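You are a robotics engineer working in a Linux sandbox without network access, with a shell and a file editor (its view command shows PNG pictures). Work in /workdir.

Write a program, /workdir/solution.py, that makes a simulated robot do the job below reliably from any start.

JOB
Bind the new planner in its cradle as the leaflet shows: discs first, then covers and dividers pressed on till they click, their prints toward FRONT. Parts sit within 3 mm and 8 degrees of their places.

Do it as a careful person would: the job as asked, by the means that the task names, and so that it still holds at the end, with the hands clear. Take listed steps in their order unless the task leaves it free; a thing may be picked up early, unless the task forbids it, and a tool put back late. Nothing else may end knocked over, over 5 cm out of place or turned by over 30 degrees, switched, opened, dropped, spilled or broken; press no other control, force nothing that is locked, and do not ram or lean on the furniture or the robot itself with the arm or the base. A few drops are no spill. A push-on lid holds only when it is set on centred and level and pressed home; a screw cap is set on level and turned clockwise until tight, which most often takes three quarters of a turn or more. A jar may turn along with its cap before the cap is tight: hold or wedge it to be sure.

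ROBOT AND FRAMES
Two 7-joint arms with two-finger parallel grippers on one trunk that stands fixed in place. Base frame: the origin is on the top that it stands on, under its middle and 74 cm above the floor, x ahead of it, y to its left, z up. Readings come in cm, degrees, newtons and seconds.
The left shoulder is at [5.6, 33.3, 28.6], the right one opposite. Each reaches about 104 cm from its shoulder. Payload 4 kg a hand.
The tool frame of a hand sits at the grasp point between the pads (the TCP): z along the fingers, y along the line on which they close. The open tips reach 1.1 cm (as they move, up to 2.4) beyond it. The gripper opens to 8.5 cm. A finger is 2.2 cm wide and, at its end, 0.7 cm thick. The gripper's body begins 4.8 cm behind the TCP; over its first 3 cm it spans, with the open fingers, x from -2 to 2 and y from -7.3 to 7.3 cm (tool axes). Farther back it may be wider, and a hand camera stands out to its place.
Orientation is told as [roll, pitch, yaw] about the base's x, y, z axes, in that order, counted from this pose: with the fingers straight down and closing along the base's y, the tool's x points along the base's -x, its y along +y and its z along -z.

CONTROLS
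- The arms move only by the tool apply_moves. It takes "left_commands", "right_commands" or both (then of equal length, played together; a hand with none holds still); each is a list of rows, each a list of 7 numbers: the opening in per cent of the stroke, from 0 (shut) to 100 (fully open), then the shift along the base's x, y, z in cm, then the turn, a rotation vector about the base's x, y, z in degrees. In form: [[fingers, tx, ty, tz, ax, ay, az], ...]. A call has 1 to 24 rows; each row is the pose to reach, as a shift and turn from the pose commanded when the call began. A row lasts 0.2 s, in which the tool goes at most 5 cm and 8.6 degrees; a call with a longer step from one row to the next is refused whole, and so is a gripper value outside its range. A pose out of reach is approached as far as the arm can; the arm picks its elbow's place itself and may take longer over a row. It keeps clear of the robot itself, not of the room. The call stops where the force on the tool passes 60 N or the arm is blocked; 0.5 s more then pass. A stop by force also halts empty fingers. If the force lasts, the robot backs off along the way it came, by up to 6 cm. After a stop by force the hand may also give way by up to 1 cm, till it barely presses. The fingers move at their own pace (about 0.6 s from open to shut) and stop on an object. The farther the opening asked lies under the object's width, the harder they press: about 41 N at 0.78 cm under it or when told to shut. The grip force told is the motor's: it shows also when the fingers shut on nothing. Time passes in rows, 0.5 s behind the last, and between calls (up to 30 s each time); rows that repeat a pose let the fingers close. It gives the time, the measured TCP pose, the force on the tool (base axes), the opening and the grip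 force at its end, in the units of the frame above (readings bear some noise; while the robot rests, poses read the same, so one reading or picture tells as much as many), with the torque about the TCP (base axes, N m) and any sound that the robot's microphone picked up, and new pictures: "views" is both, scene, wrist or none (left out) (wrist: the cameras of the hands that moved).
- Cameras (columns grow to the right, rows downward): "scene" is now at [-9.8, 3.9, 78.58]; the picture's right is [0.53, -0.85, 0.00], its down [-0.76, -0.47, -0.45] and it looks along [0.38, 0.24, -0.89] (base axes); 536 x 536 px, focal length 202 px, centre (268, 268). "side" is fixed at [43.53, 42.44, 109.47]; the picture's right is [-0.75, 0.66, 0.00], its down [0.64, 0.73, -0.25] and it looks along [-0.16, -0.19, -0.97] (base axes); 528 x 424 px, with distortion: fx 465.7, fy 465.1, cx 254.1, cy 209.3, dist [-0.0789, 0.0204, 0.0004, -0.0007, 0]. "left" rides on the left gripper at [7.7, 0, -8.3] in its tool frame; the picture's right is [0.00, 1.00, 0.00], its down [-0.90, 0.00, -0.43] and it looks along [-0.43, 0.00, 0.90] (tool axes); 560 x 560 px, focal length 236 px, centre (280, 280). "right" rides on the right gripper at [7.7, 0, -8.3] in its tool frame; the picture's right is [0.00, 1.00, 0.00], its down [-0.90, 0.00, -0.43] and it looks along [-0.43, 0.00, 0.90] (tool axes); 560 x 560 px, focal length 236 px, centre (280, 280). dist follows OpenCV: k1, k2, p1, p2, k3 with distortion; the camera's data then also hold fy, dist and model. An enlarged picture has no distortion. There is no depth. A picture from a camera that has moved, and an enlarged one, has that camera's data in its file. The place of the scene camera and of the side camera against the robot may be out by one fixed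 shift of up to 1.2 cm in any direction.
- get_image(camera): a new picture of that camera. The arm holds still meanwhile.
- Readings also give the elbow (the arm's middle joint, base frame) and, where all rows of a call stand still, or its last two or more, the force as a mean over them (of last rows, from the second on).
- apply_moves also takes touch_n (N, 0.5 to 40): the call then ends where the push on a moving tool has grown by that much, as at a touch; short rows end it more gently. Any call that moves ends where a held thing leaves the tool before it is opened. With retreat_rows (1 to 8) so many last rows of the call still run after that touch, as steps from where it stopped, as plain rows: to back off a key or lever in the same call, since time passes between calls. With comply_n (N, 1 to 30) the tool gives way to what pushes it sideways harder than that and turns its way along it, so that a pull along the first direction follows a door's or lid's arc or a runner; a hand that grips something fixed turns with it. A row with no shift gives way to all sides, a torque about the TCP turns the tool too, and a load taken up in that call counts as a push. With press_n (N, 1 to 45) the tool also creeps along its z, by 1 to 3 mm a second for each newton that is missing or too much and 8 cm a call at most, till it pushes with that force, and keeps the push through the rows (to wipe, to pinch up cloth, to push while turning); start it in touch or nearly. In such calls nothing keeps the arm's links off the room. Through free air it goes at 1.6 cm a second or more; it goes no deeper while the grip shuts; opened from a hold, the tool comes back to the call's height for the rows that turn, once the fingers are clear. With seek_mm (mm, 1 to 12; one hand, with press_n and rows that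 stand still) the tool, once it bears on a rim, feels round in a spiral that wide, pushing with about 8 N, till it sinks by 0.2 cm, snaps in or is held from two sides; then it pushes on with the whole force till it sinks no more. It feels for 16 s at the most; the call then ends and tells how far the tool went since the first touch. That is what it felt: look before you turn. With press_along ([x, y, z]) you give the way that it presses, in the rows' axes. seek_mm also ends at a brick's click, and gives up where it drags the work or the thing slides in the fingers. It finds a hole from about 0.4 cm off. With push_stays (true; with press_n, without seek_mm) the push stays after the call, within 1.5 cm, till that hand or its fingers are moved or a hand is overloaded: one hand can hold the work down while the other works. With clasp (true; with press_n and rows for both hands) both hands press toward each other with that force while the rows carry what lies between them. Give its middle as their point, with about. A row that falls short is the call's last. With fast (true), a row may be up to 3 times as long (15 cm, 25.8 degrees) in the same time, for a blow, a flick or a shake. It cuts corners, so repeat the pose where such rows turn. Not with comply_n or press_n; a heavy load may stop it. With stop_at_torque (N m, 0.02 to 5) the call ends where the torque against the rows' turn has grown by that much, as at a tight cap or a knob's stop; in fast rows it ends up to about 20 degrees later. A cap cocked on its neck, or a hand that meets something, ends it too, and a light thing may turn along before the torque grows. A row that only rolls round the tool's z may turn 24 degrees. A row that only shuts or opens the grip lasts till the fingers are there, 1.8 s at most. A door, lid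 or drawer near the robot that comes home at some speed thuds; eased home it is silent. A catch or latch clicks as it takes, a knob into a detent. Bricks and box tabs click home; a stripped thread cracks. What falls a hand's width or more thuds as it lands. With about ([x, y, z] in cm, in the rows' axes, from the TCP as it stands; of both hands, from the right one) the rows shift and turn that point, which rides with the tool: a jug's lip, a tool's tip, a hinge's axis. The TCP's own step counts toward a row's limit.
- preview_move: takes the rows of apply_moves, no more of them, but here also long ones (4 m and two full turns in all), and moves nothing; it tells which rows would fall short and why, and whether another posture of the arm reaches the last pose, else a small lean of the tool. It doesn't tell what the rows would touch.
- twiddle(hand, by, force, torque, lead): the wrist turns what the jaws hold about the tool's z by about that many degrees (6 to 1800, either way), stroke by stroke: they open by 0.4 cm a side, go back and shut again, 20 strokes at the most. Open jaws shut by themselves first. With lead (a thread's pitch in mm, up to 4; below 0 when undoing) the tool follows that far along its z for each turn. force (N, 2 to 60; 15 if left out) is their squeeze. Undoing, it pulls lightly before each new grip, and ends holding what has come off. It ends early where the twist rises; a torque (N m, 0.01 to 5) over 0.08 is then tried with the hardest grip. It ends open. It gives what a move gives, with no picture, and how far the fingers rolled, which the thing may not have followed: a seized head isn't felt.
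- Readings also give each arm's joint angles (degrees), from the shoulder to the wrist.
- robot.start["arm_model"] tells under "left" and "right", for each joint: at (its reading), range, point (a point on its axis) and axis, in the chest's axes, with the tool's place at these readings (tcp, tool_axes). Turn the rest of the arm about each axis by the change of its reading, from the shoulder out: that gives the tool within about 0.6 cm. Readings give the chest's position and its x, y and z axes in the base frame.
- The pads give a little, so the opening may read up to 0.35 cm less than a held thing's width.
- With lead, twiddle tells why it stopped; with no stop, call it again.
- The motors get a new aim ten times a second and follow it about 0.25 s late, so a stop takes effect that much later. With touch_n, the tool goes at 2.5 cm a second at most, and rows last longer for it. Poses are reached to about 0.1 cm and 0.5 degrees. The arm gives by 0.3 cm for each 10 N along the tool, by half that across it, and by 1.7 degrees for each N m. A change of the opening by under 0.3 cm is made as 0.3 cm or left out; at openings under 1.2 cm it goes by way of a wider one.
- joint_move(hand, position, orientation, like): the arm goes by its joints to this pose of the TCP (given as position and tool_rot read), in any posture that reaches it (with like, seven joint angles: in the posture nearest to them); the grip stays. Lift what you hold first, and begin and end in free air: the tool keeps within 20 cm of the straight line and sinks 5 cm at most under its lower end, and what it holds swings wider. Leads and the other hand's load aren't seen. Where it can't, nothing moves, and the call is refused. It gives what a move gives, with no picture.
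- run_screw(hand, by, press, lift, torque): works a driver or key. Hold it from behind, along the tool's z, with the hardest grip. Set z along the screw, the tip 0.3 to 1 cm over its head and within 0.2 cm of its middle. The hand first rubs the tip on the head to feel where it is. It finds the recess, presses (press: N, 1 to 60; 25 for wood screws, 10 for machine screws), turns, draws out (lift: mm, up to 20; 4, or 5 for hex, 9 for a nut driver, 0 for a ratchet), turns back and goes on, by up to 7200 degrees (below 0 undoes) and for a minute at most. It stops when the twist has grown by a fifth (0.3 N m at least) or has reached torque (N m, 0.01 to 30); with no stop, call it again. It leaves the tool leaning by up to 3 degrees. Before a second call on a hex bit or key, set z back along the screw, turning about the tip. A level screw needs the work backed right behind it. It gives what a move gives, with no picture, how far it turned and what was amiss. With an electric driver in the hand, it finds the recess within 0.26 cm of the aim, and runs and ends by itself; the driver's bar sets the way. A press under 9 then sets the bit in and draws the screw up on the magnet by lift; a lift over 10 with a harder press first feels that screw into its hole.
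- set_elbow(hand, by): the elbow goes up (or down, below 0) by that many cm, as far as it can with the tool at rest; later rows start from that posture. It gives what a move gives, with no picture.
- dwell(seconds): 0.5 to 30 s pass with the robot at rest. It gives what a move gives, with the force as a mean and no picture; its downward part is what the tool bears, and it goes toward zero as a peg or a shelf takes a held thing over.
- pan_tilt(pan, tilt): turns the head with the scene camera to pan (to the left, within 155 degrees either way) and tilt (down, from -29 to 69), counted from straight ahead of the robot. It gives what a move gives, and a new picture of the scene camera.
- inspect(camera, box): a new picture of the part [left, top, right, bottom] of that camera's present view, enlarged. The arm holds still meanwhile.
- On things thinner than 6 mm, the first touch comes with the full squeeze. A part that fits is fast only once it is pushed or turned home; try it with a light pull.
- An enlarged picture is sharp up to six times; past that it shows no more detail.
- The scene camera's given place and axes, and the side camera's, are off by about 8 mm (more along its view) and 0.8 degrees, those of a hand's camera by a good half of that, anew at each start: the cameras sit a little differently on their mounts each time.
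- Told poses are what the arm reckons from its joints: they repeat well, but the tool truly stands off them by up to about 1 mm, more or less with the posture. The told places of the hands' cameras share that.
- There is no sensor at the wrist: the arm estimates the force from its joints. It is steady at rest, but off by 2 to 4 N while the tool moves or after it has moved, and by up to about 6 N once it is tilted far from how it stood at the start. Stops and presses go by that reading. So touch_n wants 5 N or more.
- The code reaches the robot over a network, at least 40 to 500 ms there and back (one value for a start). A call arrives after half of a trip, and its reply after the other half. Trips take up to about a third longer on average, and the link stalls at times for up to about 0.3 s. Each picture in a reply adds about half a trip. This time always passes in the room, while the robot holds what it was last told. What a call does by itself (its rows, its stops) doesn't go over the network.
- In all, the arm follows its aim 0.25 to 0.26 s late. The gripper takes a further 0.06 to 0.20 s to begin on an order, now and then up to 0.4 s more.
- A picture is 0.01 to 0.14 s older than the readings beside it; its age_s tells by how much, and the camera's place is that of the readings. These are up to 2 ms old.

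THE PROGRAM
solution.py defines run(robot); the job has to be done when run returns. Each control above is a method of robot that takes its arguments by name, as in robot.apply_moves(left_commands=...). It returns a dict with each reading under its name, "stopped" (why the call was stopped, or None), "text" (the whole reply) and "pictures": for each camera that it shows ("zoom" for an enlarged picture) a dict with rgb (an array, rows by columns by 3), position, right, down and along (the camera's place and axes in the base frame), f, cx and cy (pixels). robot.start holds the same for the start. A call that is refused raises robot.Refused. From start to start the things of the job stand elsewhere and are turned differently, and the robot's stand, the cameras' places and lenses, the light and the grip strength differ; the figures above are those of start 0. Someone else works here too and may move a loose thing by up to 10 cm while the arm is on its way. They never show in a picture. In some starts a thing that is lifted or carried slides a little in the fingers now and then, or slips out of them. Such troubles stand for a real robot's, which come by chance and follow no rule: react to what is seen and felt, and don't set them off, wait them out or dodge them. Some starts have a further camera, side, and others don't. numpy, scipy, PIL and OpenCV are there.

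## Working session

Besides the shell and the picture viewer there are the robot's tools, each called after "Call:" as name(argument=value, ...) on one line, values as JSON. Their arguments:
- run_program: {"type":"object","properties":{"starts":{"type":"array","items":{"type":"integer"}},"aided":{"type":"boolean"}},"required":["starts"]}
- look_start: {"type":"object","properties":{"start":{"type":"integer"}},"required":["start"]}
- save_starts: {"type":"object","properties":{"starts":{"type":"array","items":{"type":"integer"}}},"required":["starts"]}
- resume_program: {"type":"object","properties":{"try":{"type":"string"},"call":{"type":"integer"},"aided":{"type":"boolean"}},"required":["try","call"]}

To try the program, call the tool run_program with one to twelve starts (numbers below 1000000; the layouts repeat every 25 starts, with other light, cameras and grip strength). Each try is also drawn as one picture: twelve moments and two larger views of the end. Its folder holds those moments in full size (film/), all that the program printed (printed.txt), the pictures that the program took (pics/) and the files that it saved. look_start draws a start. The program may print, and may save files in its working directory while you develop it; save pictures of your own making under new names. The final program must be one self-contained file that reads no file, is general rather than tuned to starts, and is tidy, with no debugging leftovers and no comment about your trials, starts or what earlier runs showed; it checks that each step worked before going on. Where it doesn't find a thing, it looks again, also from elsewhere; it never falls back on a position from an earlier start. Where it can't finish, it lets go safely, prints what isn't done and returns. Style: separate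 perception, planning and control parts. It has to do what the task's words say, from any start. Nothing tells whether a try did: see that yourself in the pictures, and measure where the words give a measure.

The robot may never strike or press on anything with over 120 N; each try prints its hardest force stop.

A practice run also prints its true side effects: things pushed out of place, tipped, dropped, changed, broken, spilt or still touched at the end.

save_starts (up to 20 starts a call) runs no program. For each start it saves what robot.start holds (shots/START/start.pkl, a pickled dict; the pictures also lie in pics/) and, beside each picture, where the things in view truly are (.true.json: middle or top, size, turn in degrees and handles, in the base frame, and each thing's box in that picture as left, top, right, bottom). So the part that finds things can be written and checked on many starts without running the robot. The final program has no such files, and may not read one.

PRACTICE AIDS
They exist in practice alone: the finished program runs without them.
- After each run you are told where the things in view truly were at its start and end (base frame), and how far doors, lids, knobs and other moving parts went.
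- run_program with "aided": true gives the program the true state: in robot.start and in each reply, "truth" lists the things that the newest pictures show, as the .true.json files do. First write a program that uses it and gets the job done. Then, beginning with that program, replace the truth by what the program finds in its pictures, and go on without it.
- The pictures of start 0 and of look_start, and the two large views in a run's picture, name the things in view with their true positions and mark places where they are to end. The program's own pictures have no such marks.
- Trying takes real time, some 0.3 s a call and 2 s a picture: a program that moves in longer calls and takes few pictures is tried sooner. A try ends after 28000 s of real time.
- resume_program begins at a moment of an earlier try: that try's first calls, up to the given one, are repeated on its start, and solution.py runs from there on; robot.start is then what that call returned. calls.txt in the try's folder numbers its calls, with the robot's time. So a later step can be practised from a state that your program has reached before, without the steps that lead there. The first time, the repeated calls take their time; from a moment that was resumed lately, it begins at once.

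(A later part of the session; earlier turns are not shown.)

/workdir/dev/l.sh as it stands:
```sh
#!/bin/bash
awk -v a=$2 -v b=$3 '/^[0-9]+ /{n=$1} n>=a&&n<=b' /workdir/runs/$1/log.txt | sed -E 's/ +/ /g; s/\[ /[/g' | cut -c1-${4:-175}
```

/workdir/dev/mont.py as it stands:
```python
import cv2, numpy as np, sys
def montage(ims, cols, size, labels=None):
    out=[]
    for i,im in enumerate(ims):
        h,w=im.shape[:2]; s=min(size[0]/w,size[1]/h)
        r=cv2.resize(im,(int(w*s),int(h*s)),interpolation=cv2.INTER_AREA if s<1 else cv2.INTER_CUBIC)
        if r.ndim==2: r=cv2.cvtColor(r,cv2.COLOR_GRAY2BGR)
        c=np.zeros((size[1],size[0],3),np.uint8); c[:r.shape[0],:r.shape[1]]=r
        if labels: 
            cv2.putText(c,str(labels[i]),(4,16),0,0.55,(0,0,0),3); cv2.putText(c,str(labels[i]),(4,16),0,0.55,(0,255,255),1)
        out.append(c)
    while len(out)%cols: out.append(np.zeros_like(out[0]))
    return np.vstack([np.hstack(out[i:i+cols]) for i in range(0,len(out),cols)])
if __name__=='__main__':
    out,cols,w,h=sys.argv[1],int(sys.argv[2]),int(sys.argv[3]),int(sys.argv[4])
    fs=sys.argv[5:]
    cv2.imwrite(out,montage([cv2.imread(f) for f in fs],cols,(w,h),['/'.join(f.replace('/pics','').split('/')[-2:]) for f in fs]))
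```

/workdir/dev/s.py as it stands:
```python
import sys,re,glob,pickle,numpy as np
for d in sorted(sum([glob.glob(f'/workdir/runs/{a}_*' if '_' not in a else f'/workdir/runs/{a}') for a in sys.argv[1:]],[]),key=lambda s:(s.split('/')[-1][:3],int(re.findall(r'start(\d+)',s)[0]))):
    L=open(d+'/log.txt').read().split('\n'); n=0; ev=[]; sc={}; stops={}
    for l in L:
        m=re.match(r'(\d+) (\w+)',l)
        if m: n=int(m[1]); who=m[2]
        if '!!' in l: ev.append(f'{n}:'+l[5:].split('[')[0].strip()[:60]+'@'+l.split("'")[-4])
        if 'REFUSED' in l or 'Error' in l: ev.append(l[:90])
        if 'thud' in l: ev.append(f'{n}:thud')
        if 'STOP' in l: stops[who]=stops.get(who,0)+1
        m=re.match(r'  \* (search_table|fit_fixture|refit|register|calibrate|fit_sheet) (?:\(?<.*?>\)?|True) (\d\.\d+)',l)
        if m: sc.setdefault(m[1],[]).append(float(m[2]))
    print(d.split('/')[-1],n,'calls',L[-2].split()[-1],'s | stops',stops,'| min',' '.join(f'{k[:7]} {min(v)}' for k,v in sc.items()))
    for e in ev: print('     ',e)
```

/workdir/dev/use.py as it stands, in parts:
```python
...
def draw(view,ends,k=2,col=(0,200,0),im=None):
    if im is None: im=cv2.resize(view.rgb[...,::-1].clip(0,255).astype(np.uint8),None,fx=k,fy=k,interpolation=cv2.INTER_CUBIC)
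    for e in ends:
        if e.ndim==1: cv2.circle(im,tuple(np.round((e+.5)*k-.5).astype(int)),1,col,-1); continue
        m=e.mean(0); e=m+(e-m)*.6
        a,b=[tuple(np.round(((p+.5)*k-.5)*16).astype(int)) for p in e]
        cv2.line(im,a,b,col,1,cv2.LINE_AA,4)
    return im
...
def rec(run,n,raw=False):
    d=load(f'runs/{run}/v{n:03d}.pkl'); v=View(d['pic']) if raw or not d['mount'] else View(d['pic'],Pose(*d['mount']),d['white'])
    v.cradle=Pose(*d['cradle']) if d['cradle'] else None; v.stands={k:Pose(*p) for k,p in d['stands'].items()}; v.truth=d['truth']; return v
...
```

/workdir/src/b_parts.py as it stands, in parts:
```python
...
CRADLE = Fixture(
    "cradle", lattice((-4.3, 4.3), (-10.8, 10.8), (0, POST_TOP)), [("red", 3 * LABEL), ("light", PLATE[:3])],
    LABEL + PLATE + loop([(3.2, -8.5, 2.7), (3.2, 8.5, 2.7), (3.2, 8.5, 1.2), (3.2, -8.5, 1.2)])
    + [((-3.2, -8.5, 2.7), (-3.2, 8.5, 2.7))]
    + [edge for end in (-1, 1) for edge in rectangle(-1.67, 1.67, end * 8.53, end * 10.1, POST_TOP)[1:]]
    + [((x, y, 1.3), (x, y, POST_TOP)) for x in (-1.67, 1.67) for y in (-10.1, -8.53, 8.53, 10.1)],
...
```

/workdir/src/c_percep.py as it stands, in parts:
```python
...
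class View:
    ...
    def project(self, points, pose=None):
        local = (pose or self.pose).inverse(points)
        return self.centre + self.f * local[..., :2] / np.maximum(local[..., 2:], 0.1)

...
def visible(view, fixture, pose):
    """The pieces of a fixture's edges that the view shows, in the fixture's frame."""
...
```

Call:
run_program(starts=[100,103,104,107,109,111,112,113,114,115], aided=true)

```text
start 100: the program ran to its end; ended at 660 s after 323 calls; force stops 0; side effects: none; picture: runs/022_start100/film.png
truly, at the start (base frame, cm): binding cradle middle [18.0, 23.0, 3.6], turned 90.0 degrees; gold binding disc middle [25.3, -1.1, 3.0], turned -178.0 degrees; red binding disc middle [25.8, -14.6, 3.0], turned -178.0 degrees; gold binding disc middle [17.4, -3.6, 3.0], turned -178.0 degrees; red binding disc middle [17.5, -8.1, 3.0], turned -178.0 degrees; gold binding disc middle [25.6, -10.1, 3.0], turned -178.0 degrees; red binding disc middle [25.4, -5.6, 3.0], turned -178.0 degrees; gold binding disc middle [17.7, -12.6, 3.0], turned -178.0 degrees; plain cover middle [25.3, 52.7, 7.2], turned 73.0 degrees; december divider middle [17.3, 55.1, 7.4], turned 73.0 degrees; november divider middle [29.0, 51.6, 7.3], turned 73.0 degrees; october divider middle [12.9, 56.4, 7.4], turned 73.0 degrees; floral cover middle [21.3, 53.9, 7.2], turned 73.0 degrees; cover rack middle [21.1, 54.0, 1.7], turned 73.0 degrees; disc board middle [21.4, -8.0, 1.0], turned 92.0 degrees
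truly, at the end (base frame, cm): binding cradle middle [18.0, 23.0, 3.6], turned 90.0 degrees; gold binding disc middle [18.2, 15.4, 3.4], turned 0.0 degrees; red binding disc middle [18.1, 23.0, 3.4], turned 180.0 degrees; gold binding disc middle [17.9, 20.5, 3.4], turned 180.0 degrees; red binding disc middle [18.0, 28.1, 3.4], turned -180.0 degrees; gold binding disc middle [17.8, 30.6, 3.4], turned 0.0 degrees; red binding disc middle [18.1, 17.9, 3.4], turned -180.0 degrees; gold binding disc middle [18.0, 25.5, 3.4], turned -180.0 degrees; plain cover middle [16.8, 23.0, 10.7], turned 90.0 degrees; december divider middle [17.4, 23.0, 11.1], turned 90.0 degrees; november divider middle [18.0, 23.0, 11.1], turned 90.0 degrees; october divider middle [18.6, 23.0, 11.1], turned 90.0 degrees; floral cover middle [19.2, 23.0, 10.7], turned 90.0 degrees

start 103: the program ran to its end; ended at 670 s after 402 calls; force stops 0; side effects: none; picture: runs/022_start103/film.png
truly, at the start (base frame, cm): binding cradle middle [18.0, -27.0, 3.6], turned 90.0 degrees; gold binding disc middle [26.4, -51.8, 3.0], turned 179.0 degrees; red binding disc middle [26.0, -65.3, 3.0], turned 179.0 degrees; gold binding disc middle [18.3, -53.9, 3.0], turned 179.0 degrees; red binding disc middle [18.2, -58.4, 3.0], turned 179.0 degrees; gold binding disc middle [26.1, -60.8, 3.0], turned 179.0 degrees; red binding disc middle [26.2, -56.3, 3.0], turned 179.0 degrees; gold binding disc middle [18.1, -62.9, 3.0], turned 179.0 degrees; plain cover middle [25.7, 3.0, 7.2], turned 82.0 degrees; december divider middle [17.4, 4.2, 7.4], turned 82.0 degrees; november divider middle [29.5, 2.5, 7.3], turned 82.0 degrees; october divider middle [12.9, 4.9, 7.4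], turned 82.0 degrees; floral cover middle [21.6, 3.6, 7.2], turned 82.0 degrees; disc board middle [22.1, -58.5, 1.0], turned 89.0 degrees
truly, at the end (base frame, cm): binding cradle middle [18.0, -27.0, 3.6], turned 90.0 degrees; gold binding disc middle [17.9, -34.6, 3.4], turned 0.0 degrees; red binding disc middle [18.2, -22.0, 3.4], turned -180.0 degrees; gold binding disc middle [17.9, -19.4, 3.4], turned 0.0 degrees; red binding disc middle [18.2, -27.0, 3.4], turned 0.0 degrees; gold binding disc middle [18.1, -29.6, 3.4], turned -180.0 degrees; red binding disc middle [18.1, -32.1, 3.4], turned -180.0 degrees; gold binding disc middle [18.1, -24.5, 3.4], turned -180.0 degrees; plain cover middle [16.8, -27.0, 10.7], turned 90.0 degrees; december divider middle [17.4, -27.0, 11.1], turned 90.0 degrees; november divider middle [18.0, -27.0, 11.1], turned 90.0 degrees; october divider middle [18.6, -27.0, 11.1], turned 90.0 degrees; floral cover middle [28.1, -7.0, 2.8], turned 82.0 degrees
Stopped, since the floral cover couldn't be brought into its grooves. Not done: floral cover.

start 104: the program ran to its end; ended at 585 s after 329 calls; force stops 0; side effects: none; picture: runs/022_start104/film.png
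truly, at the start (base frame, cm): binding cradle middle [18.0, -27.0, 3.6], turned 90.0 degrees; gold binding disc middle [25.4, -51.0, 3.0], turned -176.0 degrees; red binding disc middle [26.4, -64.5, 3.0], turned -176.0 degrees; gold binding disc middle [17.6, -53.9, 3.0], turned -176.0 degrees; red binding disc middle [17.9, -58.3, 3.0], turned -176.0 degrees; gold binding disc middle [26.1, -60.0, 3.0], turned -176.0 degrees; red binding disc middle [25.7, -55.5, 3.0], turned -176.0 degrees; gold binding disc middle [18.3, -62.8, 3.0], turned -176.0 degrees; plain cover middle [26.5, 3.8, 7.2], turned 96.0 degrees; december divider middle [18.2, 2.9, 7.4], turned 96.0 degrees; november divider middle [30.4, 4.3, 7.3], turned 96.0 degrees; october divider middle [13.7, 2.4, 7.4], turned 96.0 degrees; floral cover middle [22.4, 3.4, 7.2], turned 96.0 degrees; disc board middle [21.8, -58.0, 1.0], turned 94.0 degrees; cover rack middle [22.2, 3.4, 1.7], turned 96.0 degrees
truly, at the end (base frame, cm): binding cradle middle [18.0, -27.0, 3.6], turned 90.0 degrees; gold binding disc middle [18.0, -34.6, 3.4], turned 0.0 degrees; red binding disc middle [18.2, -21.9, 3.4], turned -180.0 degrees; gold binding disc middle [18.2, -19.4, 3.4], turned 0.0 degrees; red binding disc middle [18.1, -27.0, 3.4], turned -180.0 degrees; gold binding disc middle [18.0, -24.5, 3.4], turned 0.0 degrees; red binding disc middle [18.2, -32.1, 3.4], turned -179.0 degrees; gold binding disc middle [18.1, -29.6, 3.4], turned 180.0 degrees; plain cover middle [26.5, 3.7, 7.2], turned 97.0 degrees; december divider middle [18.2, 2.9, 7.4], turned 96.0 degrees; november divider middle [30.4, 4.3, 7.3], turned 96.0 degrees; october divider middle [13.7, 2.4, 7.4], turned 96.0 degrees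; floral cover middle [22.4, 3.4, 7.2], turned 96.0 degrees
Stopped, since the plain cover couldn't be brought into its grooves. Not done: plain cover, December divider, November divider, October divider, floral cover.

start 107: the program ran to its end; ended at 889 s after 564 calls; force stops 0; side effects: none; picture: runs/022_start107/film.png
truly, at the start (base frame, cm): binding cradle middle [18.0, -27.0, 3.6], turned 90.0 degrees; gold binding disc middle [25.3, -49.2, 3.0], turned -169.0 degrees; red binding disc middle [27.9, -62.5, 3.0], turned -169.0 degrees; gold binding disc middle [17.9, -53.0, 3.0], turned -169.0 degrees; red binding disc middle [18.8, -57.4, 3.0], turned -169.0 degrees; gold binding disc middle [27.0, -58.1, 3.0], turned -169.0 degrees; red binding disc middle [26.2, -53.7, 3.0], turned -169.0 degrees; gold binding disc middle [19.6, -61.8, 3.0], turned -169.0 degrees; plain cover middle [25.5, -1.0, 7.2], turned 73.0 degrees; december divider middle [17.5, 1.4, 7.4], turned 73.0 degrees; november divider middle [29.2, -2.2, 7.3], turned 73.0 degrees; october divider middle [13.1, 2.7, 7.4], turned 73.0 degrees; floral cover middle [21.5, 0.2, 7.2], turned 73.0 degrees; disc board middle [22.6, -56.6, 1.0], turned 101.0 degrees; cover rack middle [21.3, 0.2, 1.7], turned 73.0 degrees
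truly, at the end (base frame, cm): binding cradle middle [18.0, -27.0, 3.6], turned 90.0 degrees; gold binding disc middle [18.0, -34.7, 3.4], turned 0.0 degrees; red binding disc middle [18.0, -27.0, 3.4], turned -180.0 degrees; gold binding disc middle [17.9, -19.4, 3.4], turned 0.0 degrees; red binding disc middle [18.1, -22.0, 3.4], turned -180.0 degrees; gold binding disc middle [17.9, -24.5, 3.4], turned 0.0 degrees; red binding disc middle [18.2, -32.1, 3.4], turned -180.0 degrees; gold binding disc middle [17.8, -29.6, 3.4], turned 0.0 degrees; plain cover middle [25.1, -1.1, 7.2], turned 73.0 degrees; december divider middle [17.5, 1.4, 7.4], turned 73.0 degrees; november divider middle [29.2, -2.2, 7.3], turned 73.0 degrees; october divider middle [13.1, 2.7, 7.4], turned 73.0 degrees; floral cover middle [21.5, 0.2, 7.2], turned 73.0 degrees
Stopped, since the plain cover couldn't be brought into its grooves. Not done: plain cover, December divider, November divider, October divider, floral cover.

start 109: the program ran to its end; ended at 577 s after 316 calls; force stops 0; side effects: none; picture: runs/022_start109/film.png
truly, at the start (base frame, cm): binding cradle middle [18.0, 33.0, 3.6], turned 90.0 degrees; gold binding disc middle [25.5, 9.7, 3.0], turned -172.0 degrees; red binding disc middle [27.4, -3.7, 3.0], turned -172.0 degrees; gold binding disc middle [17.9, 6.4, 3.0], turned -172.0 degrees; red binding disc middle [18.5, 1.9, 3.0], turned -172.0 degrees; gold binding disc middle [26.7, 0.8, 3.0], turned -172.0 degrees; red binding disc middle [26.1, 5.2, 3.0], turned -172.0 degrees; gold binding disc middle [19.1, -2.5, 3.0], turned -172.0 degrees; plain cover middle [25.9, 63.5, 7.2], turned 81.0 degrees; december divider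 middle [17.6, 64.9, 7.4], turned 81.0 degrees; november divider middle [29.7, 62.9, 7.3], turned 81.0 degrees; october divider middle [13.1, 65.6, 7.4], turned 81.0 degrees; floral cover middle [21.7, 64.2, 7.2], turned 81.0 degrees; cover rack middle [21.6, 64.2, 1.7], turned 81.0 degrees; disc board middle [22.4, 2.5, 1.0], turned 98.0 degrees
truly, at the end (base frame, cm): binding cradle middle [18.0, 33.0, 3.6], turned 90.0 degrees; gold binding disc middle [17.9, 25.4, 3.4], turned 0.0 degrees; red binding disc middle [17.8, 38.1, 3.4], turned 0.0 degrees; gold binding disc middle [18.0, 30.4, 3.4], turned 0.0 degrees; red binding disc middle [18.0, 33.0, 3.4], turned 180.0 degrees; gold binding disc middle [18.1, 40.6, 3.4], turned 0.0 degrees; red binding disc middle [18.1, 27.9, 3.4], turned -180.0 degrees; gold binding disc middle [18.1, 35.5, 3.4], turned 180.0 degrees; plain cover middle [16.8, 33.0, 10.7], turned 90.0 degrees; december divider middle [17.4, 33.0, 11.1], turned 90.0 degrees; november divider middle [18.0, 33.0, 11.1], turned 90.0 degrees; october divider middle [18.6, 33.0, 11.1], turned 90.0 degrees; floral cover middle [19.2, 33.0, 10.7], turned 90.0 degrees

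start 111: the program ran to its end; ended at 515 s after 323 calls; force stops 0; side effects: none; picture: runs/022_start111/film.png
truly, at the start (base frame, cm): binding cradle middle [18.0, -27.0, 3.6], turned 90.0 degrees; gold binding disc middle [26.4, -50.0, 3.0], turned -177.0 degrees; red binding disc middle [27.2, -63.5, 3.0], turned -177.0 degrees; gold binding disc middle [18.6, -52.7, 3.0], turned -177.0 degrees; red binding disc middle [18.8, -57.2, 3.0], turned -177.0 degrees; gold binding disc middle [26.9, -59.0, 3.0], turned -177.0 degrees; red binding disc middle [26.7, -54.5, 3.0], turned -177.0 degrees; gold binding disc middle [19.1, -61.7, 3.0], turned -177.0 degrees; plain cover middle [26.9, 3.8, 7.2], turned 101.0 degrees; december divider middle [18.7, 2.2, 7.4], turned 101.0 degrees; november divider middle [30.7, 4.6, 7.3], turned 101.0 degrees; october divider middle [14.2, 1.3, 7.4], turned 101.0 degrees; floral cover middle [22.8, 3.0, 7.2], turned 101.0 degrees; cover rack middle [22.6, 3.0, 1.7], turned 101.0 degrees; disc board middle [22.7, -56.9, 1.0], turned 93.0 degrees
truly, at the end (base frame, cm): binding cradle middle [18.0, -27.0, 3.6], turned 90.0 degrees; gold binding disc middle [18.1, -34.6, 3.4], turned 0.0 degrees; red binding disc middle [18.1, -27.0, 3.4], turned 180.0 degrees; gold binding disc middle [18.0, -29.6, 3.4], turned 180.0 degrees; red binding disc middle [18.1, -21.9, 3.4], turned -180.0 degrees; gold binding disc middle [17.8, -19.4, 3.4], turned 0.0 degrees; red binding disc middle [18.1, -32.1, 3.4], turned -180.0 degrees; gold binding disc middle [18.1, -24.5, 3.4], turned -180.0 degrees; plain cover middle [16.8, -27.0, 10.7], turned 90.0 degrees; december divider middle [17.4, -27.0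, 11.1], turned 90.0 degrees; november divider middle [18.0, -27.0, 11.1], turned 90.0 degrees; october divider middle [18.6, -27.0, 11.1], turned 90.0 degrees; floral cover middle [19.2, -27.0, 10.7], turned 90.0 degrees

start 112: the program ran to its end; ended at 560 s after 288 calls; force stops 0; side effects: none; picture: runs/022_start112/film.png
truly, at the start (base frame, cm): binding cradle middle [18.0, 33.0, 3.6], turned 90.0 degrees; gold binding disc middle [26.5, 10.6, 3.0], turned -177.0 degrees; red binding disc middle [27.3, -2.9, 3.0], turned -177.0 degrees; gold binding disc middle [18.6, 7.9, 3.0], turned -177.0 degrees; red binding disc middle [18.9, 3.4, 3.0], turned -177.0 degrees; gold binding disc middle [27.0, 1.6, 3.0], turned -177.0 degrees; red binding disc middle [26.7, 6.1, 3.0], turned -177.0 degrees; gold binding disc middle [19.1, -1.1, 3.0], turned -177.0 degrees; plain cover middle [26.1, 63.2, 7.2], turned 103.0 degrees; december divider middle [17.9, 61.3, 7.4], turned 103.0 degrees; november divider middle [29.8, 64.1, 7.3], turned 103.0 degrees; october divider middle [13.5, 60.3, 7.4], turned 103.0 degrees; floral cover middle [22.0, 62.3, 7.2], turned 103.0 degrees; cover rack middle [21.8, 62.2, 1.7], turned 103.0 degrees; disc board middle [22.8, 3.6, 1.0], turned 93.0 degrees
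truly, at the end (base frame, cm): binding cradle middle [18.0, 33.0, 3.6], turned 90.0 degrees; gold binding disc middle [18.1, 25.4, 3.4], turned 0.0 degrees; red binding disc middle [18.1, 38.1, 3.4], turned -180.0 degrees; gold binding disc middle [18.2, 30.4, 3.4], turned -180.0 degrees; red binding disc middle [18.0, 33.0, 3.4], turned -180.0 degrees; gold binding disc middle [18.1, 40.6, 3.4], turned 0.0 degrees; red binding disc middle [18.1, 27.9, 3.4], turned -180.0 degrees; gold binding disc middle [18.0, 35.5, 3.4], turned 180.0 degrees; plain cover middle [16.8, 33.0, 10.7], turned 90.0 degrees; december divider middle [17.4, 33.0, 11.1], turned 90.0 degrees; november divider middle [18.0, 33.0, 11.1], turned 90.0 degrees; october divider middle [18.6, 33.0, 11.1], turned 90.0 degrees; floral cover middle [19.2, 33.0, 10.7], turned 90.0 degrees

start 113: the program ran to its end; ended at 451 s after 287 calls; force stops 0; side effects: none; picture: runs/022_start113/film.png
truly, at the start (base frame, cm): binding cradle middle [18.0, -32.0, 3.6], turned 90.0 degrees; gold binding disc middle [26.1, -56.3, 3.0], turned 180.0 degrees; red binding disc middle [26.1, -69.8, 3.0], turned 180.0 degrees; gold binding disc middle [18.1, -58.5, 3.0], turned 180.0 degrees; red binding disc middle [18.1, -63.0, 3.0], turned 180.0 degrees; gold binding disc middle [26.1, -65.3, 3.0], turned 180.0 degrees; red binding disc middle [26.1, -60.8, 3.0], turned 180.0 degrees; gold binding disc middle [18.1, -67.5, 3.0], turned 180.0 degrees; plain cover middle [27.0, -2.4, 7.2], turned 113.0 degrees; december divider middle [19.3, -5.7, 7.4], turned 113.0 degrees; november divider middle [30.6, -0.9, 7.3], turned 113.0 degrees; october divider middle [15.1,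 -7.4, 7.4], turned 113.0 degrees; floral cover middle [23.2, -4.0, 7.2], turned 113.0 degrees; disc board middle [22.0, -63.0, 1.0], turned 90.0 degrees; cover rack middle [23.0, -4.1, 1.7], turned 113.0 degrees
truly, at the end (base frame, cm): binding cradle middle [18.0, -32.0, 3.6], turned 90.0 degrees; gold binding disc middle [18.1, -39.6, 3.4], turned 0.0 degrees; red binding disc middle [18.2, -32.0, 3.4], turned -180.0 degrees; gold binding disc middle [18.1, -34.6, 3.4], turned -180.0 degrees; red binding disc middle [18.0, -27.0, 3.4], turned 180.0 degrees; gold binding disc middle [17.8, -24.4, 3.4], turned 0.0 degrees; red binding disc middle [18.1, -37.1, 3.4], turned 180.0 degrees; gold binding disc middle [18.1, -29.5, 3.4], turned 180.0 degrees; plain cover middle [16.8, -32.0, 10.7], turned 90.0 degrees; december divider middle [17.4, -32.0, 11.1], turned 90.0 degrees; november divider middle [18.0, -32.0, 11.1], turned 90.0 degrees; october divider middle [18.6, -32.0, 11.1], turned 90.0 degrees; floral cover middle [19.2, -32.0, 10.7], turned 90.0 degrees

start 114: the program ran to its end; ended at 414 s after 276 calls; force stops 0; side effects: pl disc4 on the floor; picture: runs/022_start114/film.png
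truly, at the start (base frame, cm): binding cradle middle [18.0, -32.0, 3.6], turned 90.0 degrees; gold binding disc middle [26.0, -56.2, 3.0], turned -175.0 degrees; red binding disc middle [27.1, -69.6, 3.0], turned -175.0 degrees; gold binding disc middle [18.2, -59.1, 3.0], turned -175.0 degrees; red binding disc middle [18.6, -63.6, 3.0], turned -175.0 degrees; gold binding disc middle [26.7, -65.1, 3.0], turned -175.0 degrees; red binding disc middle [26.4, -60.7, 3.0], turned -175.0 degrees; gold binding disc middle [18.9, -68.0, 3.0], turned -175.0 degrees; plain cover middle [26.8, -4.8, 7.2], turned 81.0 degrees; december divider middle [18.5, -3.4, 7.4], turned 81.0 degrees; november divider middle [30.6, -5.4, 7.3], turned 81.0 degrees; october divider middle [14.0, -2.7, 7.4], turned 81.0 degrees; floral cover middle [22.6, -4.1, 7.2], turned 81.0 degrees; disc board middle [22.5, -63.2, 1.0], turned 95.0 degrees; cover rack middle [22.4, -4.1, 1.7], turned 81.0 degrees
truly, at the end (base frame, cm): binding cradle middle [18.0, -32.0, 3.6], turned 90.0 degrees; gold binding disc middle [17.8, -39.6, 3.4], turned 0.0 degrees; red binding disc middle [18.0, -32.0, 3.4], turned 180.0 degrees; gold binding disc middle [18.0, -24.4, 3.4], turned 0.0 degrees; red binding disc middle [18.1, -27.0, 3.4], turned 180.0 degrees; gold binding disc middle [27.9, -217.7, -71.8], turned 89.0 degrees; red binding disc middle [18.1, -37.1, 3.4], turned -180.0 degrees; gold binding disc middle [18.0, -34.5, 3.4], turned 180.0 degrees; plain cover middle [26.8, -4.8, 7.2], turned 81.0 degrees; december divider middle [18.5, -3.4, 7.4], turned 81.0 degrees; november divider middle [30.6, -5.4, 7.3], turned 81.0 degrees; october divider middle [14.0, -2.7, 7.4], turned 81.0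 degrees; floral cover middle [22.6, -4.1, 7.2], turned 81.0 degrees
Stopped, since a disc is missing. Not done: gold disc 5, plain cover, December divider, November divider, October divider, floral cover.

start 115: the program ran to its end; ended at 437 s after 267 calls; force stops 0; side effects: none; picture: runs/022_start115/film.png
truly, at the start (base frame, cm): binding cradle middle [18.0, -32.0, 3.6], turned 90.0 degrees; gold binding disc middle [26.9, -56.1, 3.0], turned 177.0 degrees; red binding disc middle [26.2, -69.6, 3.0], turned 177.0 degrees; gold binding disc middle [18.8, -57.9, 3.0], turned 177.0 degrees; red binding disc middle [18.5, -62.4, 3.0], turned 177.0 degrees; gold binding disc middle [26.4, -65.1, 3.0], turned 177.0 degrees; red binding disc middle [26.6, -60.6, 3.0], turned 177.0 degrees; gold binding disc middle [18.3, -66.9, 3.0], turned 177.0 degrees; plain cover middle [26.7, -0.2, 7.2], turned 96.0 degrees; december divider middle [18.4, -1.1, 7.4], turned 96.0 degrees; november divider middle [30.5, 0.2, 7.3], turned 96.0 degrees; october divider middle [13.8, -1.6, 7.4], turned 96.0 degrees; floral cover middle [22.5, -0.7, 7.2], turned 96.0 degrees; disc board middle [22.4, -62.6, 1.0], turned 87.0 degrees
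truly, at the end (base frame, cm): binding cradle middle [18.0, -32.0, 3.6], turned 90.0 degrees; gold binding disc middle [18.0, -39.7, 3.4], turned 0.0 degrees; red binding disc middle [18.0, -32.0, 3.4], turned 180.0 degrees; gold binding disc middle [17.9, -24.4, 3.4], turned 0.0 degrees; red binding disc middle [18.1, -27.0, 3.4], turned 180.0 degrees; gold binding disc middle [18.0, -34.6, 3.4], turned 180.0 degrees; red binding disc middle [17.9, -37.1, 3.4], turned -180.0 degrees; gold binding disc middle [18.1, -29.5, 3.4], turned -180.0 degrees; plain cover middle [16.8, -32.0, 10.7], turned 90.0 degrees; december divider middle [17.4, -32.0, 11.1], turned 90.0 degrees; november divider middle [18.0, -32.0, 11.1], turned 90.0 degrees; october divider middle [18.6, -32.0, 11.1], turned 90.0 degrees; floral cover middle [19.2, -32.0, 10.7], turned 90.0 degrees
```

```bash
cd /workdir; python3 dev/s.py 022 | cut -c1-230
```

```text
022_start100 323 calls 660.1 s | stops {'press_sheet': 5} | min search_ 0.35 registe 0.74 calibra 0.92 fit_fix 0.86 refit 0.62 fit_she 0.66
      149:Mishap the cradle isn't where it was@take_sheet
      277:Mishap the cradle isn't where it was@take_sheet
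022_start103 402 calls 670.3 s | stops {'set_disc': 1, 'press_sheet': 4, 'insert_sheet': 1, 'take_sheet': 1} | min search_ 0.19 registe 0.83 calibra 0.92 fit_fix 0.51 refit 0.65 fit_she 0.81
      93:Mishap it slipped out of the fingers@set_disc
      296:thud
      296:Mishap it slipped out of the fingers@take_sheet
      316:Blocked the fingers don't hold it@take
      343:Blocked the fingers don't hold it@take
      364:Blocked the fingers don't hold it@take
      385:Blocked the fingers don't hold it@take
      398:Trouble the floral cover couldn't be brought into its groove@bind_sheets
022_start104 329 calls 585.0 s | stops {'set_disc': 1, 'let_go': 1} | min search_ 0.25 registe 0.83 calibra 0.9 fit_fix 0.81 refit 0.84
      61:Mishap it slipped out of the fingers@set_disc
      197:Mishap the cradle isn't where it was@take_sheet
      225:Mishap the cradle isn't where it was@take_sheet
      253:Mishap the cradle isn't where it was@take_sheet
      257:Mishap it slipped out of the fingers@let_go
      280:Mishap the cradle isn't where it was@take_sheet
      308:Mishap the cradle isn't where it was@take_sheet
      325:Trouble the plain cover couldn't be brought into its grooves@bind_sheets
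022_start107 564 calls 889.0 s | stops {'set_disc': 2, 'stand_disc': 10, 'take': 2, 'let_go': 3, 'take_sheet': 1} | min search_ 0.22 registe 0.84 calibra 0.94 fit_fix 0.88 refit 0.89
      61:Mishap it slipped out of the fingers@set_disc
      90:Mishap it slipped out of the fingers@set_disc
      177:Mishap the disc doesn't go into the holder@fetch_stray
      231:Mishap the disc doesn't go into the holder@fetch_stray
      294:Blocked something is in the fingers' way@fetch_stray
      318:Blocked something is in the fingers' way@fetch_stray
      438:Mishap the cradle isn't where it was@take_sheet
      466:Mishap the cradle isn't where it was@take_sheet
      494:Mishap the cradle isn't where it was@take_sheet
      520:Mishap it slipped out of the fingers@take_sheet
      543:Mishap the cradle isn't where it was@take_sheet
      560:Trouble the plain cover couldn't be brought into its grooves@bind_sheets
022_start109 316 calls 576.4 s | stops {'set_disc': 1, 'press_sheet': 5, 'let_go': 1, 'take_sheet': 1} | min search_ 0.2 registe 0.84 calibra 0.92 fit_fix 0.83 refit 0.63 fit_she 0.65
      224:Mishap the cradle isn't where it was@take_sheet
      250:Mishap it slipped out of the fingers@take_sheet
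022_start111 323 calls 515.2 s | stops {'press_sheet': 5} | min search_ 0.25 registe 0.84 calibra 0.93 fit_fix 0.9 refit 0.61 fit_she 0.65
      199:Mishap the cradle isn't where it was@take_sheet
      227:Mishap the cradle isn't where it was@take_sheet
022_start112 288 calls 560.1 s | stops {'press_sheet': 5, 'take_sheet': 1} | min search_ 0.18 registe 0.79 calibra 0.92 fit_fix 0.87 refit 0.66 fit_she 0.65
      172:Mishap it slipped out of the fingers@take_sheet
022_start113 287 calls 451.3 s | stops {'press_sheet': 5, 'insert_sheet': 4} | min search_ 0.25 registe 0.86 calibra 0.94 fit_fix 0.89 refit 0.61 fit_she 0.86
022_start114 276 calls 413.6 s | stops {'set_disc': 2, 'stand_disc': 2} | min search_ 0.22 registe 0.87 calibra 0.94 fit_fix 0.88 refit 0.87
      61:Mishap it slipped out of the fingers@set_disc
      90:Mishap it slipped out of the fingers@set_disc
      205:thud
      207:Mishap the fingers don't hold it@stand_disc
      240:thud
      240:Mishap it slipped out of the fingers@go
      241:thud
      273:Trouble a disc is missing@do
022_start115 267 calls 436.8 s | stops {'press_sheet': 5} | min search_ 0.24 registe 0.84 calibra 0.95 fit_fix 0.9 refit 0.62 fit_she 0.87
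```

```bash
cd /workdir && grep -h -B1 "isn't where" runs/022_*/log.txt | grep refit | cut -c1-150; cat > /tmp/a.py <<'E'
exec(open('dev/use.py').read())
ims=[]
for run,n in(('022_start104',197),('022_start100',277),('022_start109',224),('022_start111',199)):
    v=rec(run,n); p=v.cradle
    ims.append(draw(v,v.project(p(visible(v,CRADLE,p))),k=1))
cv2.imwrite('/tmp/m.png',np.vstack([np.hstack(ims[:2]),np.hstack(ims[2:])]))
E
python3 /tmp/a.py; grep -B2 "slipped out" runs/022_*/log.txt runs/01[68]*/log.txt | grep -v "^--\|!!" | sed 's/runs.//; s/.log.txt//; s/ F \[.*\] gap/ gap/; s/ q \[[^]]*\]//' | cut -c1-190
```

```text
  * refit None 0.59 ('cradle', 72, array([ 0.03, -0.01, -0.02,  0.  ,  0.  , -0.  ]))
  * refit None 0.58 ('cradle', 69, array([ 0.  ,  0.03, -0.01, -0.  ,  0.  ,  0.07]))
  * refit None 0.56 ('cradle', 87, array([ 0.02, -0.01, -0.02,  0.  , -0.01, -0.01]))
  * refit None 0.56 ('cradle', 87, array([ 0.05,  0.03, -0.02,  0.  , -0.  ,  0.  ]))
  * refit None 0.59 ('cradle', 87, array([ 0.06, -0.03, -0.02,  0.  , -0.01,  0.04]))
  * refit None 0.55 ('cradle', 88, array([ 0.03, -0.01, -0.01,  0.01, -0.  ,  0.04]))
  * refit None 0.54 ('cradle', 87, array([ 0.09, -0.06, -0.02,  0.  , -0.01,  0.08]))
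  * refit None 0.56 ('cradle', 87, array([-0.13,  0.03, -0.04,  0.01,  0.  , -0.28]))
  * refit None 0.49 ('cradle', 87, array([-0.15,  0.06, -0.01,  0.  , -0.  , -0.99]))
  * refit None 0.52 ('cradle', 87, array([-0.19, -0.05, -0.02, -0.01,  0.  , -0.2 ]))
  * refit None 0.53 ('cradle', 87, array([-0.09,  0.05, -0.03, -0.01, -0.  , -0.49]))
  * refit None 0.6 ('cradle', 79, array([-0.02, -0.  , -0.03, -0.01,  0.  , -0.07]))
  * refit None 0.58 ('cradle', 79, array([ 0.06,  0.05, -0.01,  0.  ,  0.  , -0.06]))
  * refit None 0.57 ('cradle', 79, array([ 0.01, -0.02, -0.01,  0.  ,  0.01,  0.05]))
022_start103-92 take  r 148.3 [19.59, -58.44, 5.44] [-0.2, -30.1, 179.0] gap 0.48
022_start103-93 set_disc  r 149.9 [24.37, -47.55, 10.76] [0.5, -30.0, 179.3] gap 0.0 STOP row 6 (right hand): the held thing left the tool;
022_start103-295 take  r 507.7 [21.33, 3.55, 14.38] [0.0, 0.1, -97.9] gap 0.24
022_start103-296 take_sheet  r 510.3 [22.02, -12.47, 33.36] [0.1, 0.6, -90.2] gap 0.0 STOP row 10 (right hand): the held thing left the tool heard: thud
022_start104-60 take  r 106.1 [28.81, -59.77, 4.56] [0.1, -30.0, -175.7] gap 0.48
022_start104-61 set_disc  r 108.3 [28.43, -40.06, 9.76] [0.1, -29.9, -179.9] gap 0.0 STOP row 7 (right hand): the held thing left the tool;
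022_start104-256 let_go  r 444.6 [26.3, 4.2, 34.97] [0.0, -9.0, -83.8] gap 0.24
022_start104-257 let_go  r 449.7 [26.28, 4.17, 24.12] [0.0, -9.1, -83.8] gap 0.0 STOP row 22 (right hand): the held thing left the tool
022_start107-60 take  r 92.4 [29.76, -57.63, 4.55] [0.0, -29.7, -169.3] gap 0.51
022_start107-61 set_disc  r 94.3 [28.4, -37.13, 9.76] [0.5, -30.1, 179.8] gap 0.0 STOP row 8 (right hand): the held thing left the tool;
022_start107-89 take  r 129.0 [29.16, -62.28, 5.51] [0.3, -30.2, -169.4] gap 0.49
022_start107-90 set_disc  r 131.1 [26.94, -37.97, 10.75] [0.1, -29.9, 179.8] gap 0.0 STOP row 9 (right hand): the held thing left the tool;
022_start107-519 take  r 818.8 [25.45, -0.71, 14.11] [0.0, -8.9, -107.0] gap 0.24
022_start107-520 take_sheet  r 819.9 [25.43, -0.78, 26.23] [0.1, -8.6, -107.0] gap 0.0 STOP row 4 (right hand): the held thing left the tool;
022_start109-249 take  l 446.1 [12.38, 59.84, 14.42] [-0.1, 2.6, -99.5] gap 0.24
022_start109-250 take_sheet  l 447.6 [12.37, 59.77, 28.26] [0.0, 3.0, -99.4] gap 0.0 STOP row 4 (left hand): the held thing left the tool; 
022_start112-171 take  l 319.0 [16.35, 67.12, 14.5] [0.0, -6.2, -76.5] gap 0.23
022_start112-172 take_sheet  l 320.5 [16.32, 67.04, 26.68] [0.1, -6.0, -76.5] gap 0.0 STOP row 4 (left hand): the held thing left the tool; 
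022_start114-60 take  r 95.2 [29.47, -64.97, 4.52] [-0.2, -30.1, -175.3] gap 0.48
022_start114-61 set_disc  r 97.8 [28.45, -36.62, 9.82] [0.0, -30.0, -179.9] gap 0.0 STOP row 10 (right hand): the held thing left the tool
022_start114-89 take  r 132.3 [28.31, -69.5, 5.53] [-0.1, -29.9, -175.0] gap 0.53
022_start114-90 set_disc  r 134.3 [27.26, -51.73, 10.76] [0.2, -30.2, -179.3] gap 0.0 STOP row 7 (right hand): the held thing left the tool;
022_start114-239 stand_disc J r 362.2 [26.41, -62.7, 25.95] [-0.2, 30.2, -85.5] gap 4.37
022_start114-240 stand_disc  r 363.4 [26.52, -62.7, 13.21] [0.0, 49.7, -85.1] gap 0.0 STOP row 4 (right hand): the held thing left the tool; heard: thud
016_start0-26 take  l 59.0 [28.09, -0.93, 4.48] [0.0, -29.8, -177.6] gap 0.53
016_start0-27 set_disc  l 60.4 [28.36, 5.92, 9.81] [0.2, -29.7, -179.5] gap 0.0 STOP row 4 (left hand): the held thing left the tool; 
016_start10-82 take  r 153.1 [28.41, -69.37, 5.53] [-0.1, -30.2, -170.4] gap 0.48
016_start10-83 set_disc  r 154.9 [27.79, -57.9, 10.81] [0.4, -29.7, -175.4] gap 0.0 STOP row 5 (right hand): the held thing left the tool;
016_start8-68 take  l 122.8 [18.96, 5.89, 5.47] [-0.1, -29.7, -167.6] gap 0.48
016_start8-69 set_disc  l 124.6 [23.51, 12.85, 10.84] [0.0, -30.3, -174.5] gap 0.0 STOP row 5 (left hand): the held thing left the tool; 
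018_start0-44 take  l 84.2 [26.77, -5.47, 5.53] [0.2, -30.1, -177.7] gap 0.48
018_start0-45 set_disc  l 86.2 [25.88, 15.36, 10.72] [0.6, -30.1, 179.7] gap 0.0 STOP row 8 (left hand): the held thing left the tool; 
018_start7-  * refit <[ 17.99 -27.05   0.  ] [0.  0.  0.2]> 0.88 ('cradle', 67, array([-0.02,  0.02, -0.01,  0.01,  0.  ,  0.07]))
018_start7-31 set_disc  r 62.6 [26.76, -34.6, 9.74] [-0.3, -30.1, -179.9] gap 0.0 STOP row 1 (right hand): the held thing left the tool; heard: thud, thud
018_start7-91 take  r 147.5 [29.23, -62.18, 5.5] [-0.2, -30.0, -168.7] gap 0.48
018_start7-92 set_disc  r 149.8 [26.77, -38.72, 10.75] [0.5, -30.1, 180.0] gap 0.0 STOP row 8 (right hand): the held thing left the tool;
018_start8-124 take  l 208.2 [20.86, -2.82, 5.55] [0.0, -30.3, -167.4] gap 0.48
018_start8-125 set_disc  l 209.8 [23.61, 6.75, 10.74] [0.3, -30.3, -173.0] gap 0.0 STOP row 5 (left hand): the held thing left the tool; 
```

View /tmp/m.png

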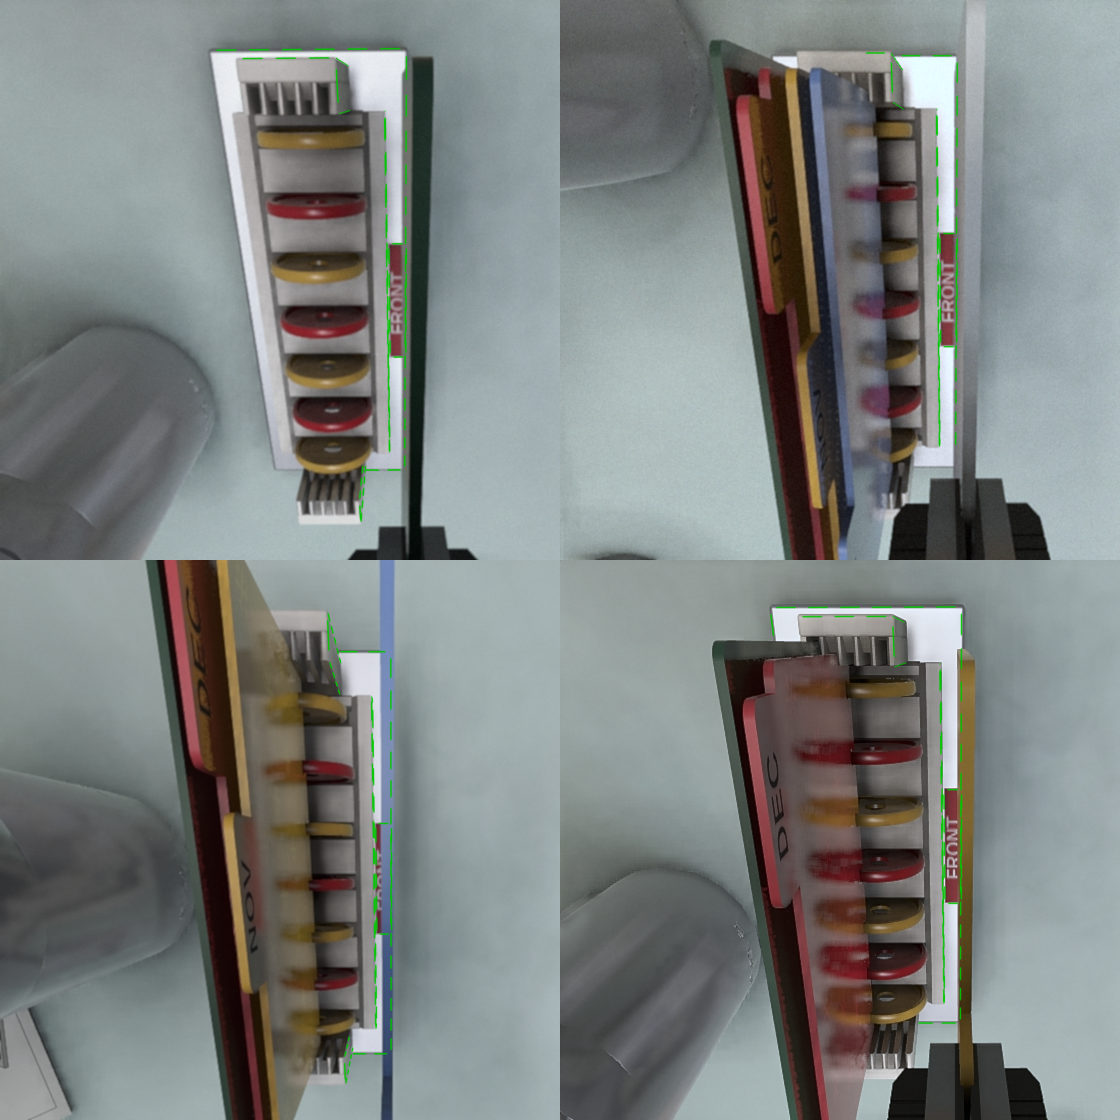

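```bash
cd /workdir; dev/l.sh 022_start107 147 182 170 | sed 's/ q \[[^]]*\]//'; echo; dev/l.sh 022_start114 192 208 170| sed 's/ q \[[^]]*\]//'
```

```text
147 fetch_stray r 202.5 [32.54, -38.64, 18.7] [0.2, -19.8, 179.9] F [-0.1, 0.9, 1.0] gap 5.48
148 fetch_stray r 203.7 [32.53, -38.67, 26.02] [0.2, -19.7, 179.9] F [-0.1, 0.7, 0.6] gap 5.48
149 fetch_stray J r 206.0 [26.94, -44.45, 26.04] [2.9, -19.3, 118.9] F [-0.3, 1.4, 0.8] gap 5.48
150 fetch_stray r 207.8 [26.97, -44.41, 5.61] [3.1, -19.9, 118.4] F [0.4, -0.8, 0.6] gap 5.48
151 take r 209.5 [26.35, -43.68, 2.86] [3.6, -19.7, 118.7] F [0.8, 1.6, 0.4] gap 5.48
152 take r 211.2 [26.36, -43.69, 2.88] [3.6, -19.6, 118.7] F [0.8, 1.5, 0.7] gap 4.4
153 fetch_stray r 212.8 [26.37, -43.64, 8.14] [3.5, -19.5, 118.7] F [1.0, 1.0, 1.3] gap 4.4
154 stand_disc r 213.9 [26.41, -43.64, 14.04] [3.5, -19.5, 118.7] F [0.7, -0.2, -0.6] gap 4.4
155 stand_disc r 215.3 [26.42, -43.73, 25.97] [3.5, -19.5, 118.7] F [1.2, 0.3, 0.5] gap 4.4
156 stand_disc J r 225.4 [28.12, -64.22, 25.99] [-0.1, 29.7, -79.6] F [1.2, -0.7, 2.0] gap 4.4
157 stand_disc r 227.1 [28.14, -64.17, 6.4] [-0.1, 60.3, -78.9] F [0.4, -0.6, 0.2] gap 4.4
158 inspect right check 
 * refit <[22.56 -56.57 0. ] [0. 0. 10.8]> 0.98 ('disc board', 30, array([0. , 0.15, -0.1 , 0. , -0.01, 0.07]))
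159 inspect right stand_disc 
 * fit_held_disc <[27.82 -62.56 5.96] [77.5 -63.25 77.79]> 0.95 <[-0.04 0. 0.03] [0.42 0.4 -0. ]>
160 stand_disc r 229.7 [28.08, -64.09, 4.63] [0.8, 60.5, -79.2] F [2.6, -1.7, 3.0] gap 4.4 STOP row 9 (right hand): the force on the tool cha
161 stand_disc r 230.9 [28.14, -64.14, 6.43] [-0.4, 60.6, -79.7] F [2.6, -0.8, 1.0] gap 4.4
162 inspect right check 
 * refit <[22.55 -56.54 0. ] [0. 0. 10.77]> 0.98 ('disc board', 30, array([-0.01, 0.03, -0.11, 0. , -0. , -0.03]))
163 inspect right stand_disc 
 * fit_held_disc <[27.83 -62.51 5.99] [77.46 -63.62 77.19]> 0.97 <[-0.02 -0. -0.01] [0.05 0.08 -0. ]>
164 stand_disc r 233.5 [28.11, -64.12, 4.63] [-0.3, 60.6, -80.2] F [1.9, 0.0, 3.3] gap 4.4 STOP row 9 (right hand): the force on the tool cha
165 stand_disc r 234.7 [28.09, -64.14, 6.46] [-0.3, 60.6, -80.2] F [1.1, -0.3, 0.5] gap 4.4
166 inspect right check 
 * refit <[22.56 -56.54 0. ] [0. 0. 10.83]> 0.98 ('disc board', 30, array([0.01, -0. , -0.12, 0. , -0. , 0.06]))
167 inspect right stand_disc 
 * fit_held_disc <[27.78 -62.48 5.99] [77.11 -63.96 76.8 ]> 0.96 <[0. 0. 0.] [-0.06 -0.06 0. ]>
168 stand_disc r 237.5 [28.09, -63.95, 4.61] [0.3, 60.3, -79.1] F [2.8, 0.2, 2.5] gap 4.4 STOP row 10 (right hand): the force on the tool cha
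169 stand_disc r 238.7 [28.07, -63.95, 6.44] [-0.3, 60.5, -79.7] F [1.4, -1.3, 0.4] gap 4.4
170 inspect right check 
 * refit <[22.57 -56.55 0. ] [0. 0. 10.78]> 0.98 ('disc board', 30, array([0.02, -0.01, -0.11, 0. , 0. , -0.06]))
171 inspect right stand_disc 
 * fit_held_disc <[27.77 -62.3 5.98] [77.41 -63.59 77.27]> 0.97 <[-0.02 0.01 -0. ] [0.06 0.05 -0. ]>
172 stand_disc r 241.6 [28.14, -64.33, 4.63] [-0.3, 60.6, -80.1] F [2.3, -0.6, 3.5] gap 4.4 STOP row 10 (right hand): the force on the tool c
173 stand_disc r 242.8 [28.19, -64.25, 6.48] [0.5, 60.7, -79.4] F [2.4, -1.6, 0.9] gap 4.4
174 inspect right check 
 * refit <[22.57 -56.56 0. ] [0. 0. 10.79]> 0.98 ('disc board', 30, array([-0.01, -0. , -0.12, -0. , -0. , 0.01]))
175 inspect right stand_disc 
 * fit_held_disc <[27.9 -62.63 6.01] [77.04 -64.32 77.08]> 0.93 <[0. 0.01 0. ] [-0.04 -0. 0. ]>
176 stand_disc r 245.6 [28.05, -63.79, 4.61] [-0.4, 60.6, -79.7] F [1.5, -0.3, 1.8] gap 4.4 STOP row 10 (right hand): the force on the tool c
177 stand_disc r 246.8 [28.01, -63.85, 6.48] [-0.4, 60.4, -80.2] F [1.7, -0.7, 1.6] gap 4.4
 !! Mishap the disc doesn't go into the holder ['set_discs', 'fetch_stray', 'stand_disc']
178 let_go r 248.5 [28.01, -63.8, 25.99] [0.0, 30.4, -79.6] F [2.3, 0.1, 0.5] gap 4.4
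179 let_go J r 258.3 [26.37, -43.66, 26.01] [3.0, -19.5, 118.8] F [0.5, -0.5, 1.4] gap 4.4
180 let_go r 259.8 [26.3, -43.58, 10.1] [3.1, -19.5, 118.8] F [0.2, -0.4, 1.7] gap 4.4
181 let_go r 263.4 [26.41, -43.66, 2.87] [3.1, -19.6, 118.3] F [1.2, 0.4, 4.1] gap 4.4
182 release r 264.8 [26.41, -43.66, 2.87] [3.1, -19.6, 118.3] F [1.1, 0.3, 2.1] gap 5.59

192 find_strays r 280.0 [30.9, -47.43, 26.0] [0.0, -20.1, 179.9] F [-2.1, -0.2, -2.7] gap 8.51
193 find_strays r 281.2 [30.84, -47.39, 18.68] [-0.5, -20.1, -179.5] F [0.3, -0.9, -0.1] gap 8.51
194 inspect right find_strays 
195 find_strays r 282.7 [30.83, -37.35, 18.75] [0.2, -19.9, 179.7] F [-0.8, -2.6, -1.6] gap 8.51
196 inspect right find_strays 
 * fit_stray <[25.24 -42.24 0.3 ] [-0.15 0. 90.03]> gold n [-0. 0. 1.] share [0.94 0.93]
197 fetch_stray r 285.8 [30.84, -37.4, 18.74] [0.1, -19.9, 179.6] F [-0.8, -2.6, -1.6] gap 5.52
198 fetch_stray r 286.9 [26.97, -42.55, 18.7] [0.0, -30.0, 169.9] F [-0.9, -0.6, -2.0] gap 5.52
199 fetch_stray r 288.5 [27.11, -42.63, 5.04] [0.1, -30.0, 170.0] F [-0.3, 0.2, -0.9] gap 5.52
200 take r 290.4 [25.56, -42.28, 2.42] [0.1, -30.0, 170.0] F [0.4, -1.2, -1.0] gap 5.52
201 take r 292.1 [25.59, -42.25, 2.46] [0.0, -30.0, 170.0] F [-0.9, -1.1, -0.7] gap 4.4
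202 fetch_stray r 293.7 [25.56, -42.24, 7.74] [0.1, -29.9, 170.0] F [-1.6, -0.8, -2.4] gap 4.4
203 stand_disc r 294.8 [25.56, -42.25, 14.06] [0.0, -29.9, 170.0] F [-1.7, -3.3, -3.1] gap 4.4
204 stand_disc r 296.2 [25.54, -42.28, 25.96] [0.1, -30.0, 170.0] F [0.9, 0.7, -1.9] gap 4.4
205 stand_disc J r 301.0 [28.58, -51.79, 25.89] [-0.2, 2.3, -133.5] F [0.0, -0.6, -2.3] gap 0.0 STOP ght hand): the held thing left the tool; th
206 stand_disc r 303.3 [26.45, -62.72, 25.97] [-0.2, 30.1, -85.6] F [-0.6, -0.4, -0.1] gap 0.0
207 stand_disc r 305.1 [26.39, -62.8, 6.24] [-0.3, 60.1, -85.5] F [-0.3, -0.4, -0.8] gap 0.0
 !! Mishap the fingers don't hold it ['fetch_stray', 'stand_disc', 'check_hold']
208 release r 306.2 [26.41, -62.79, 6.26] [-0.3, 60.0, -85.5] F [-0.4, -0.4, -0.9] gap 1.2
```

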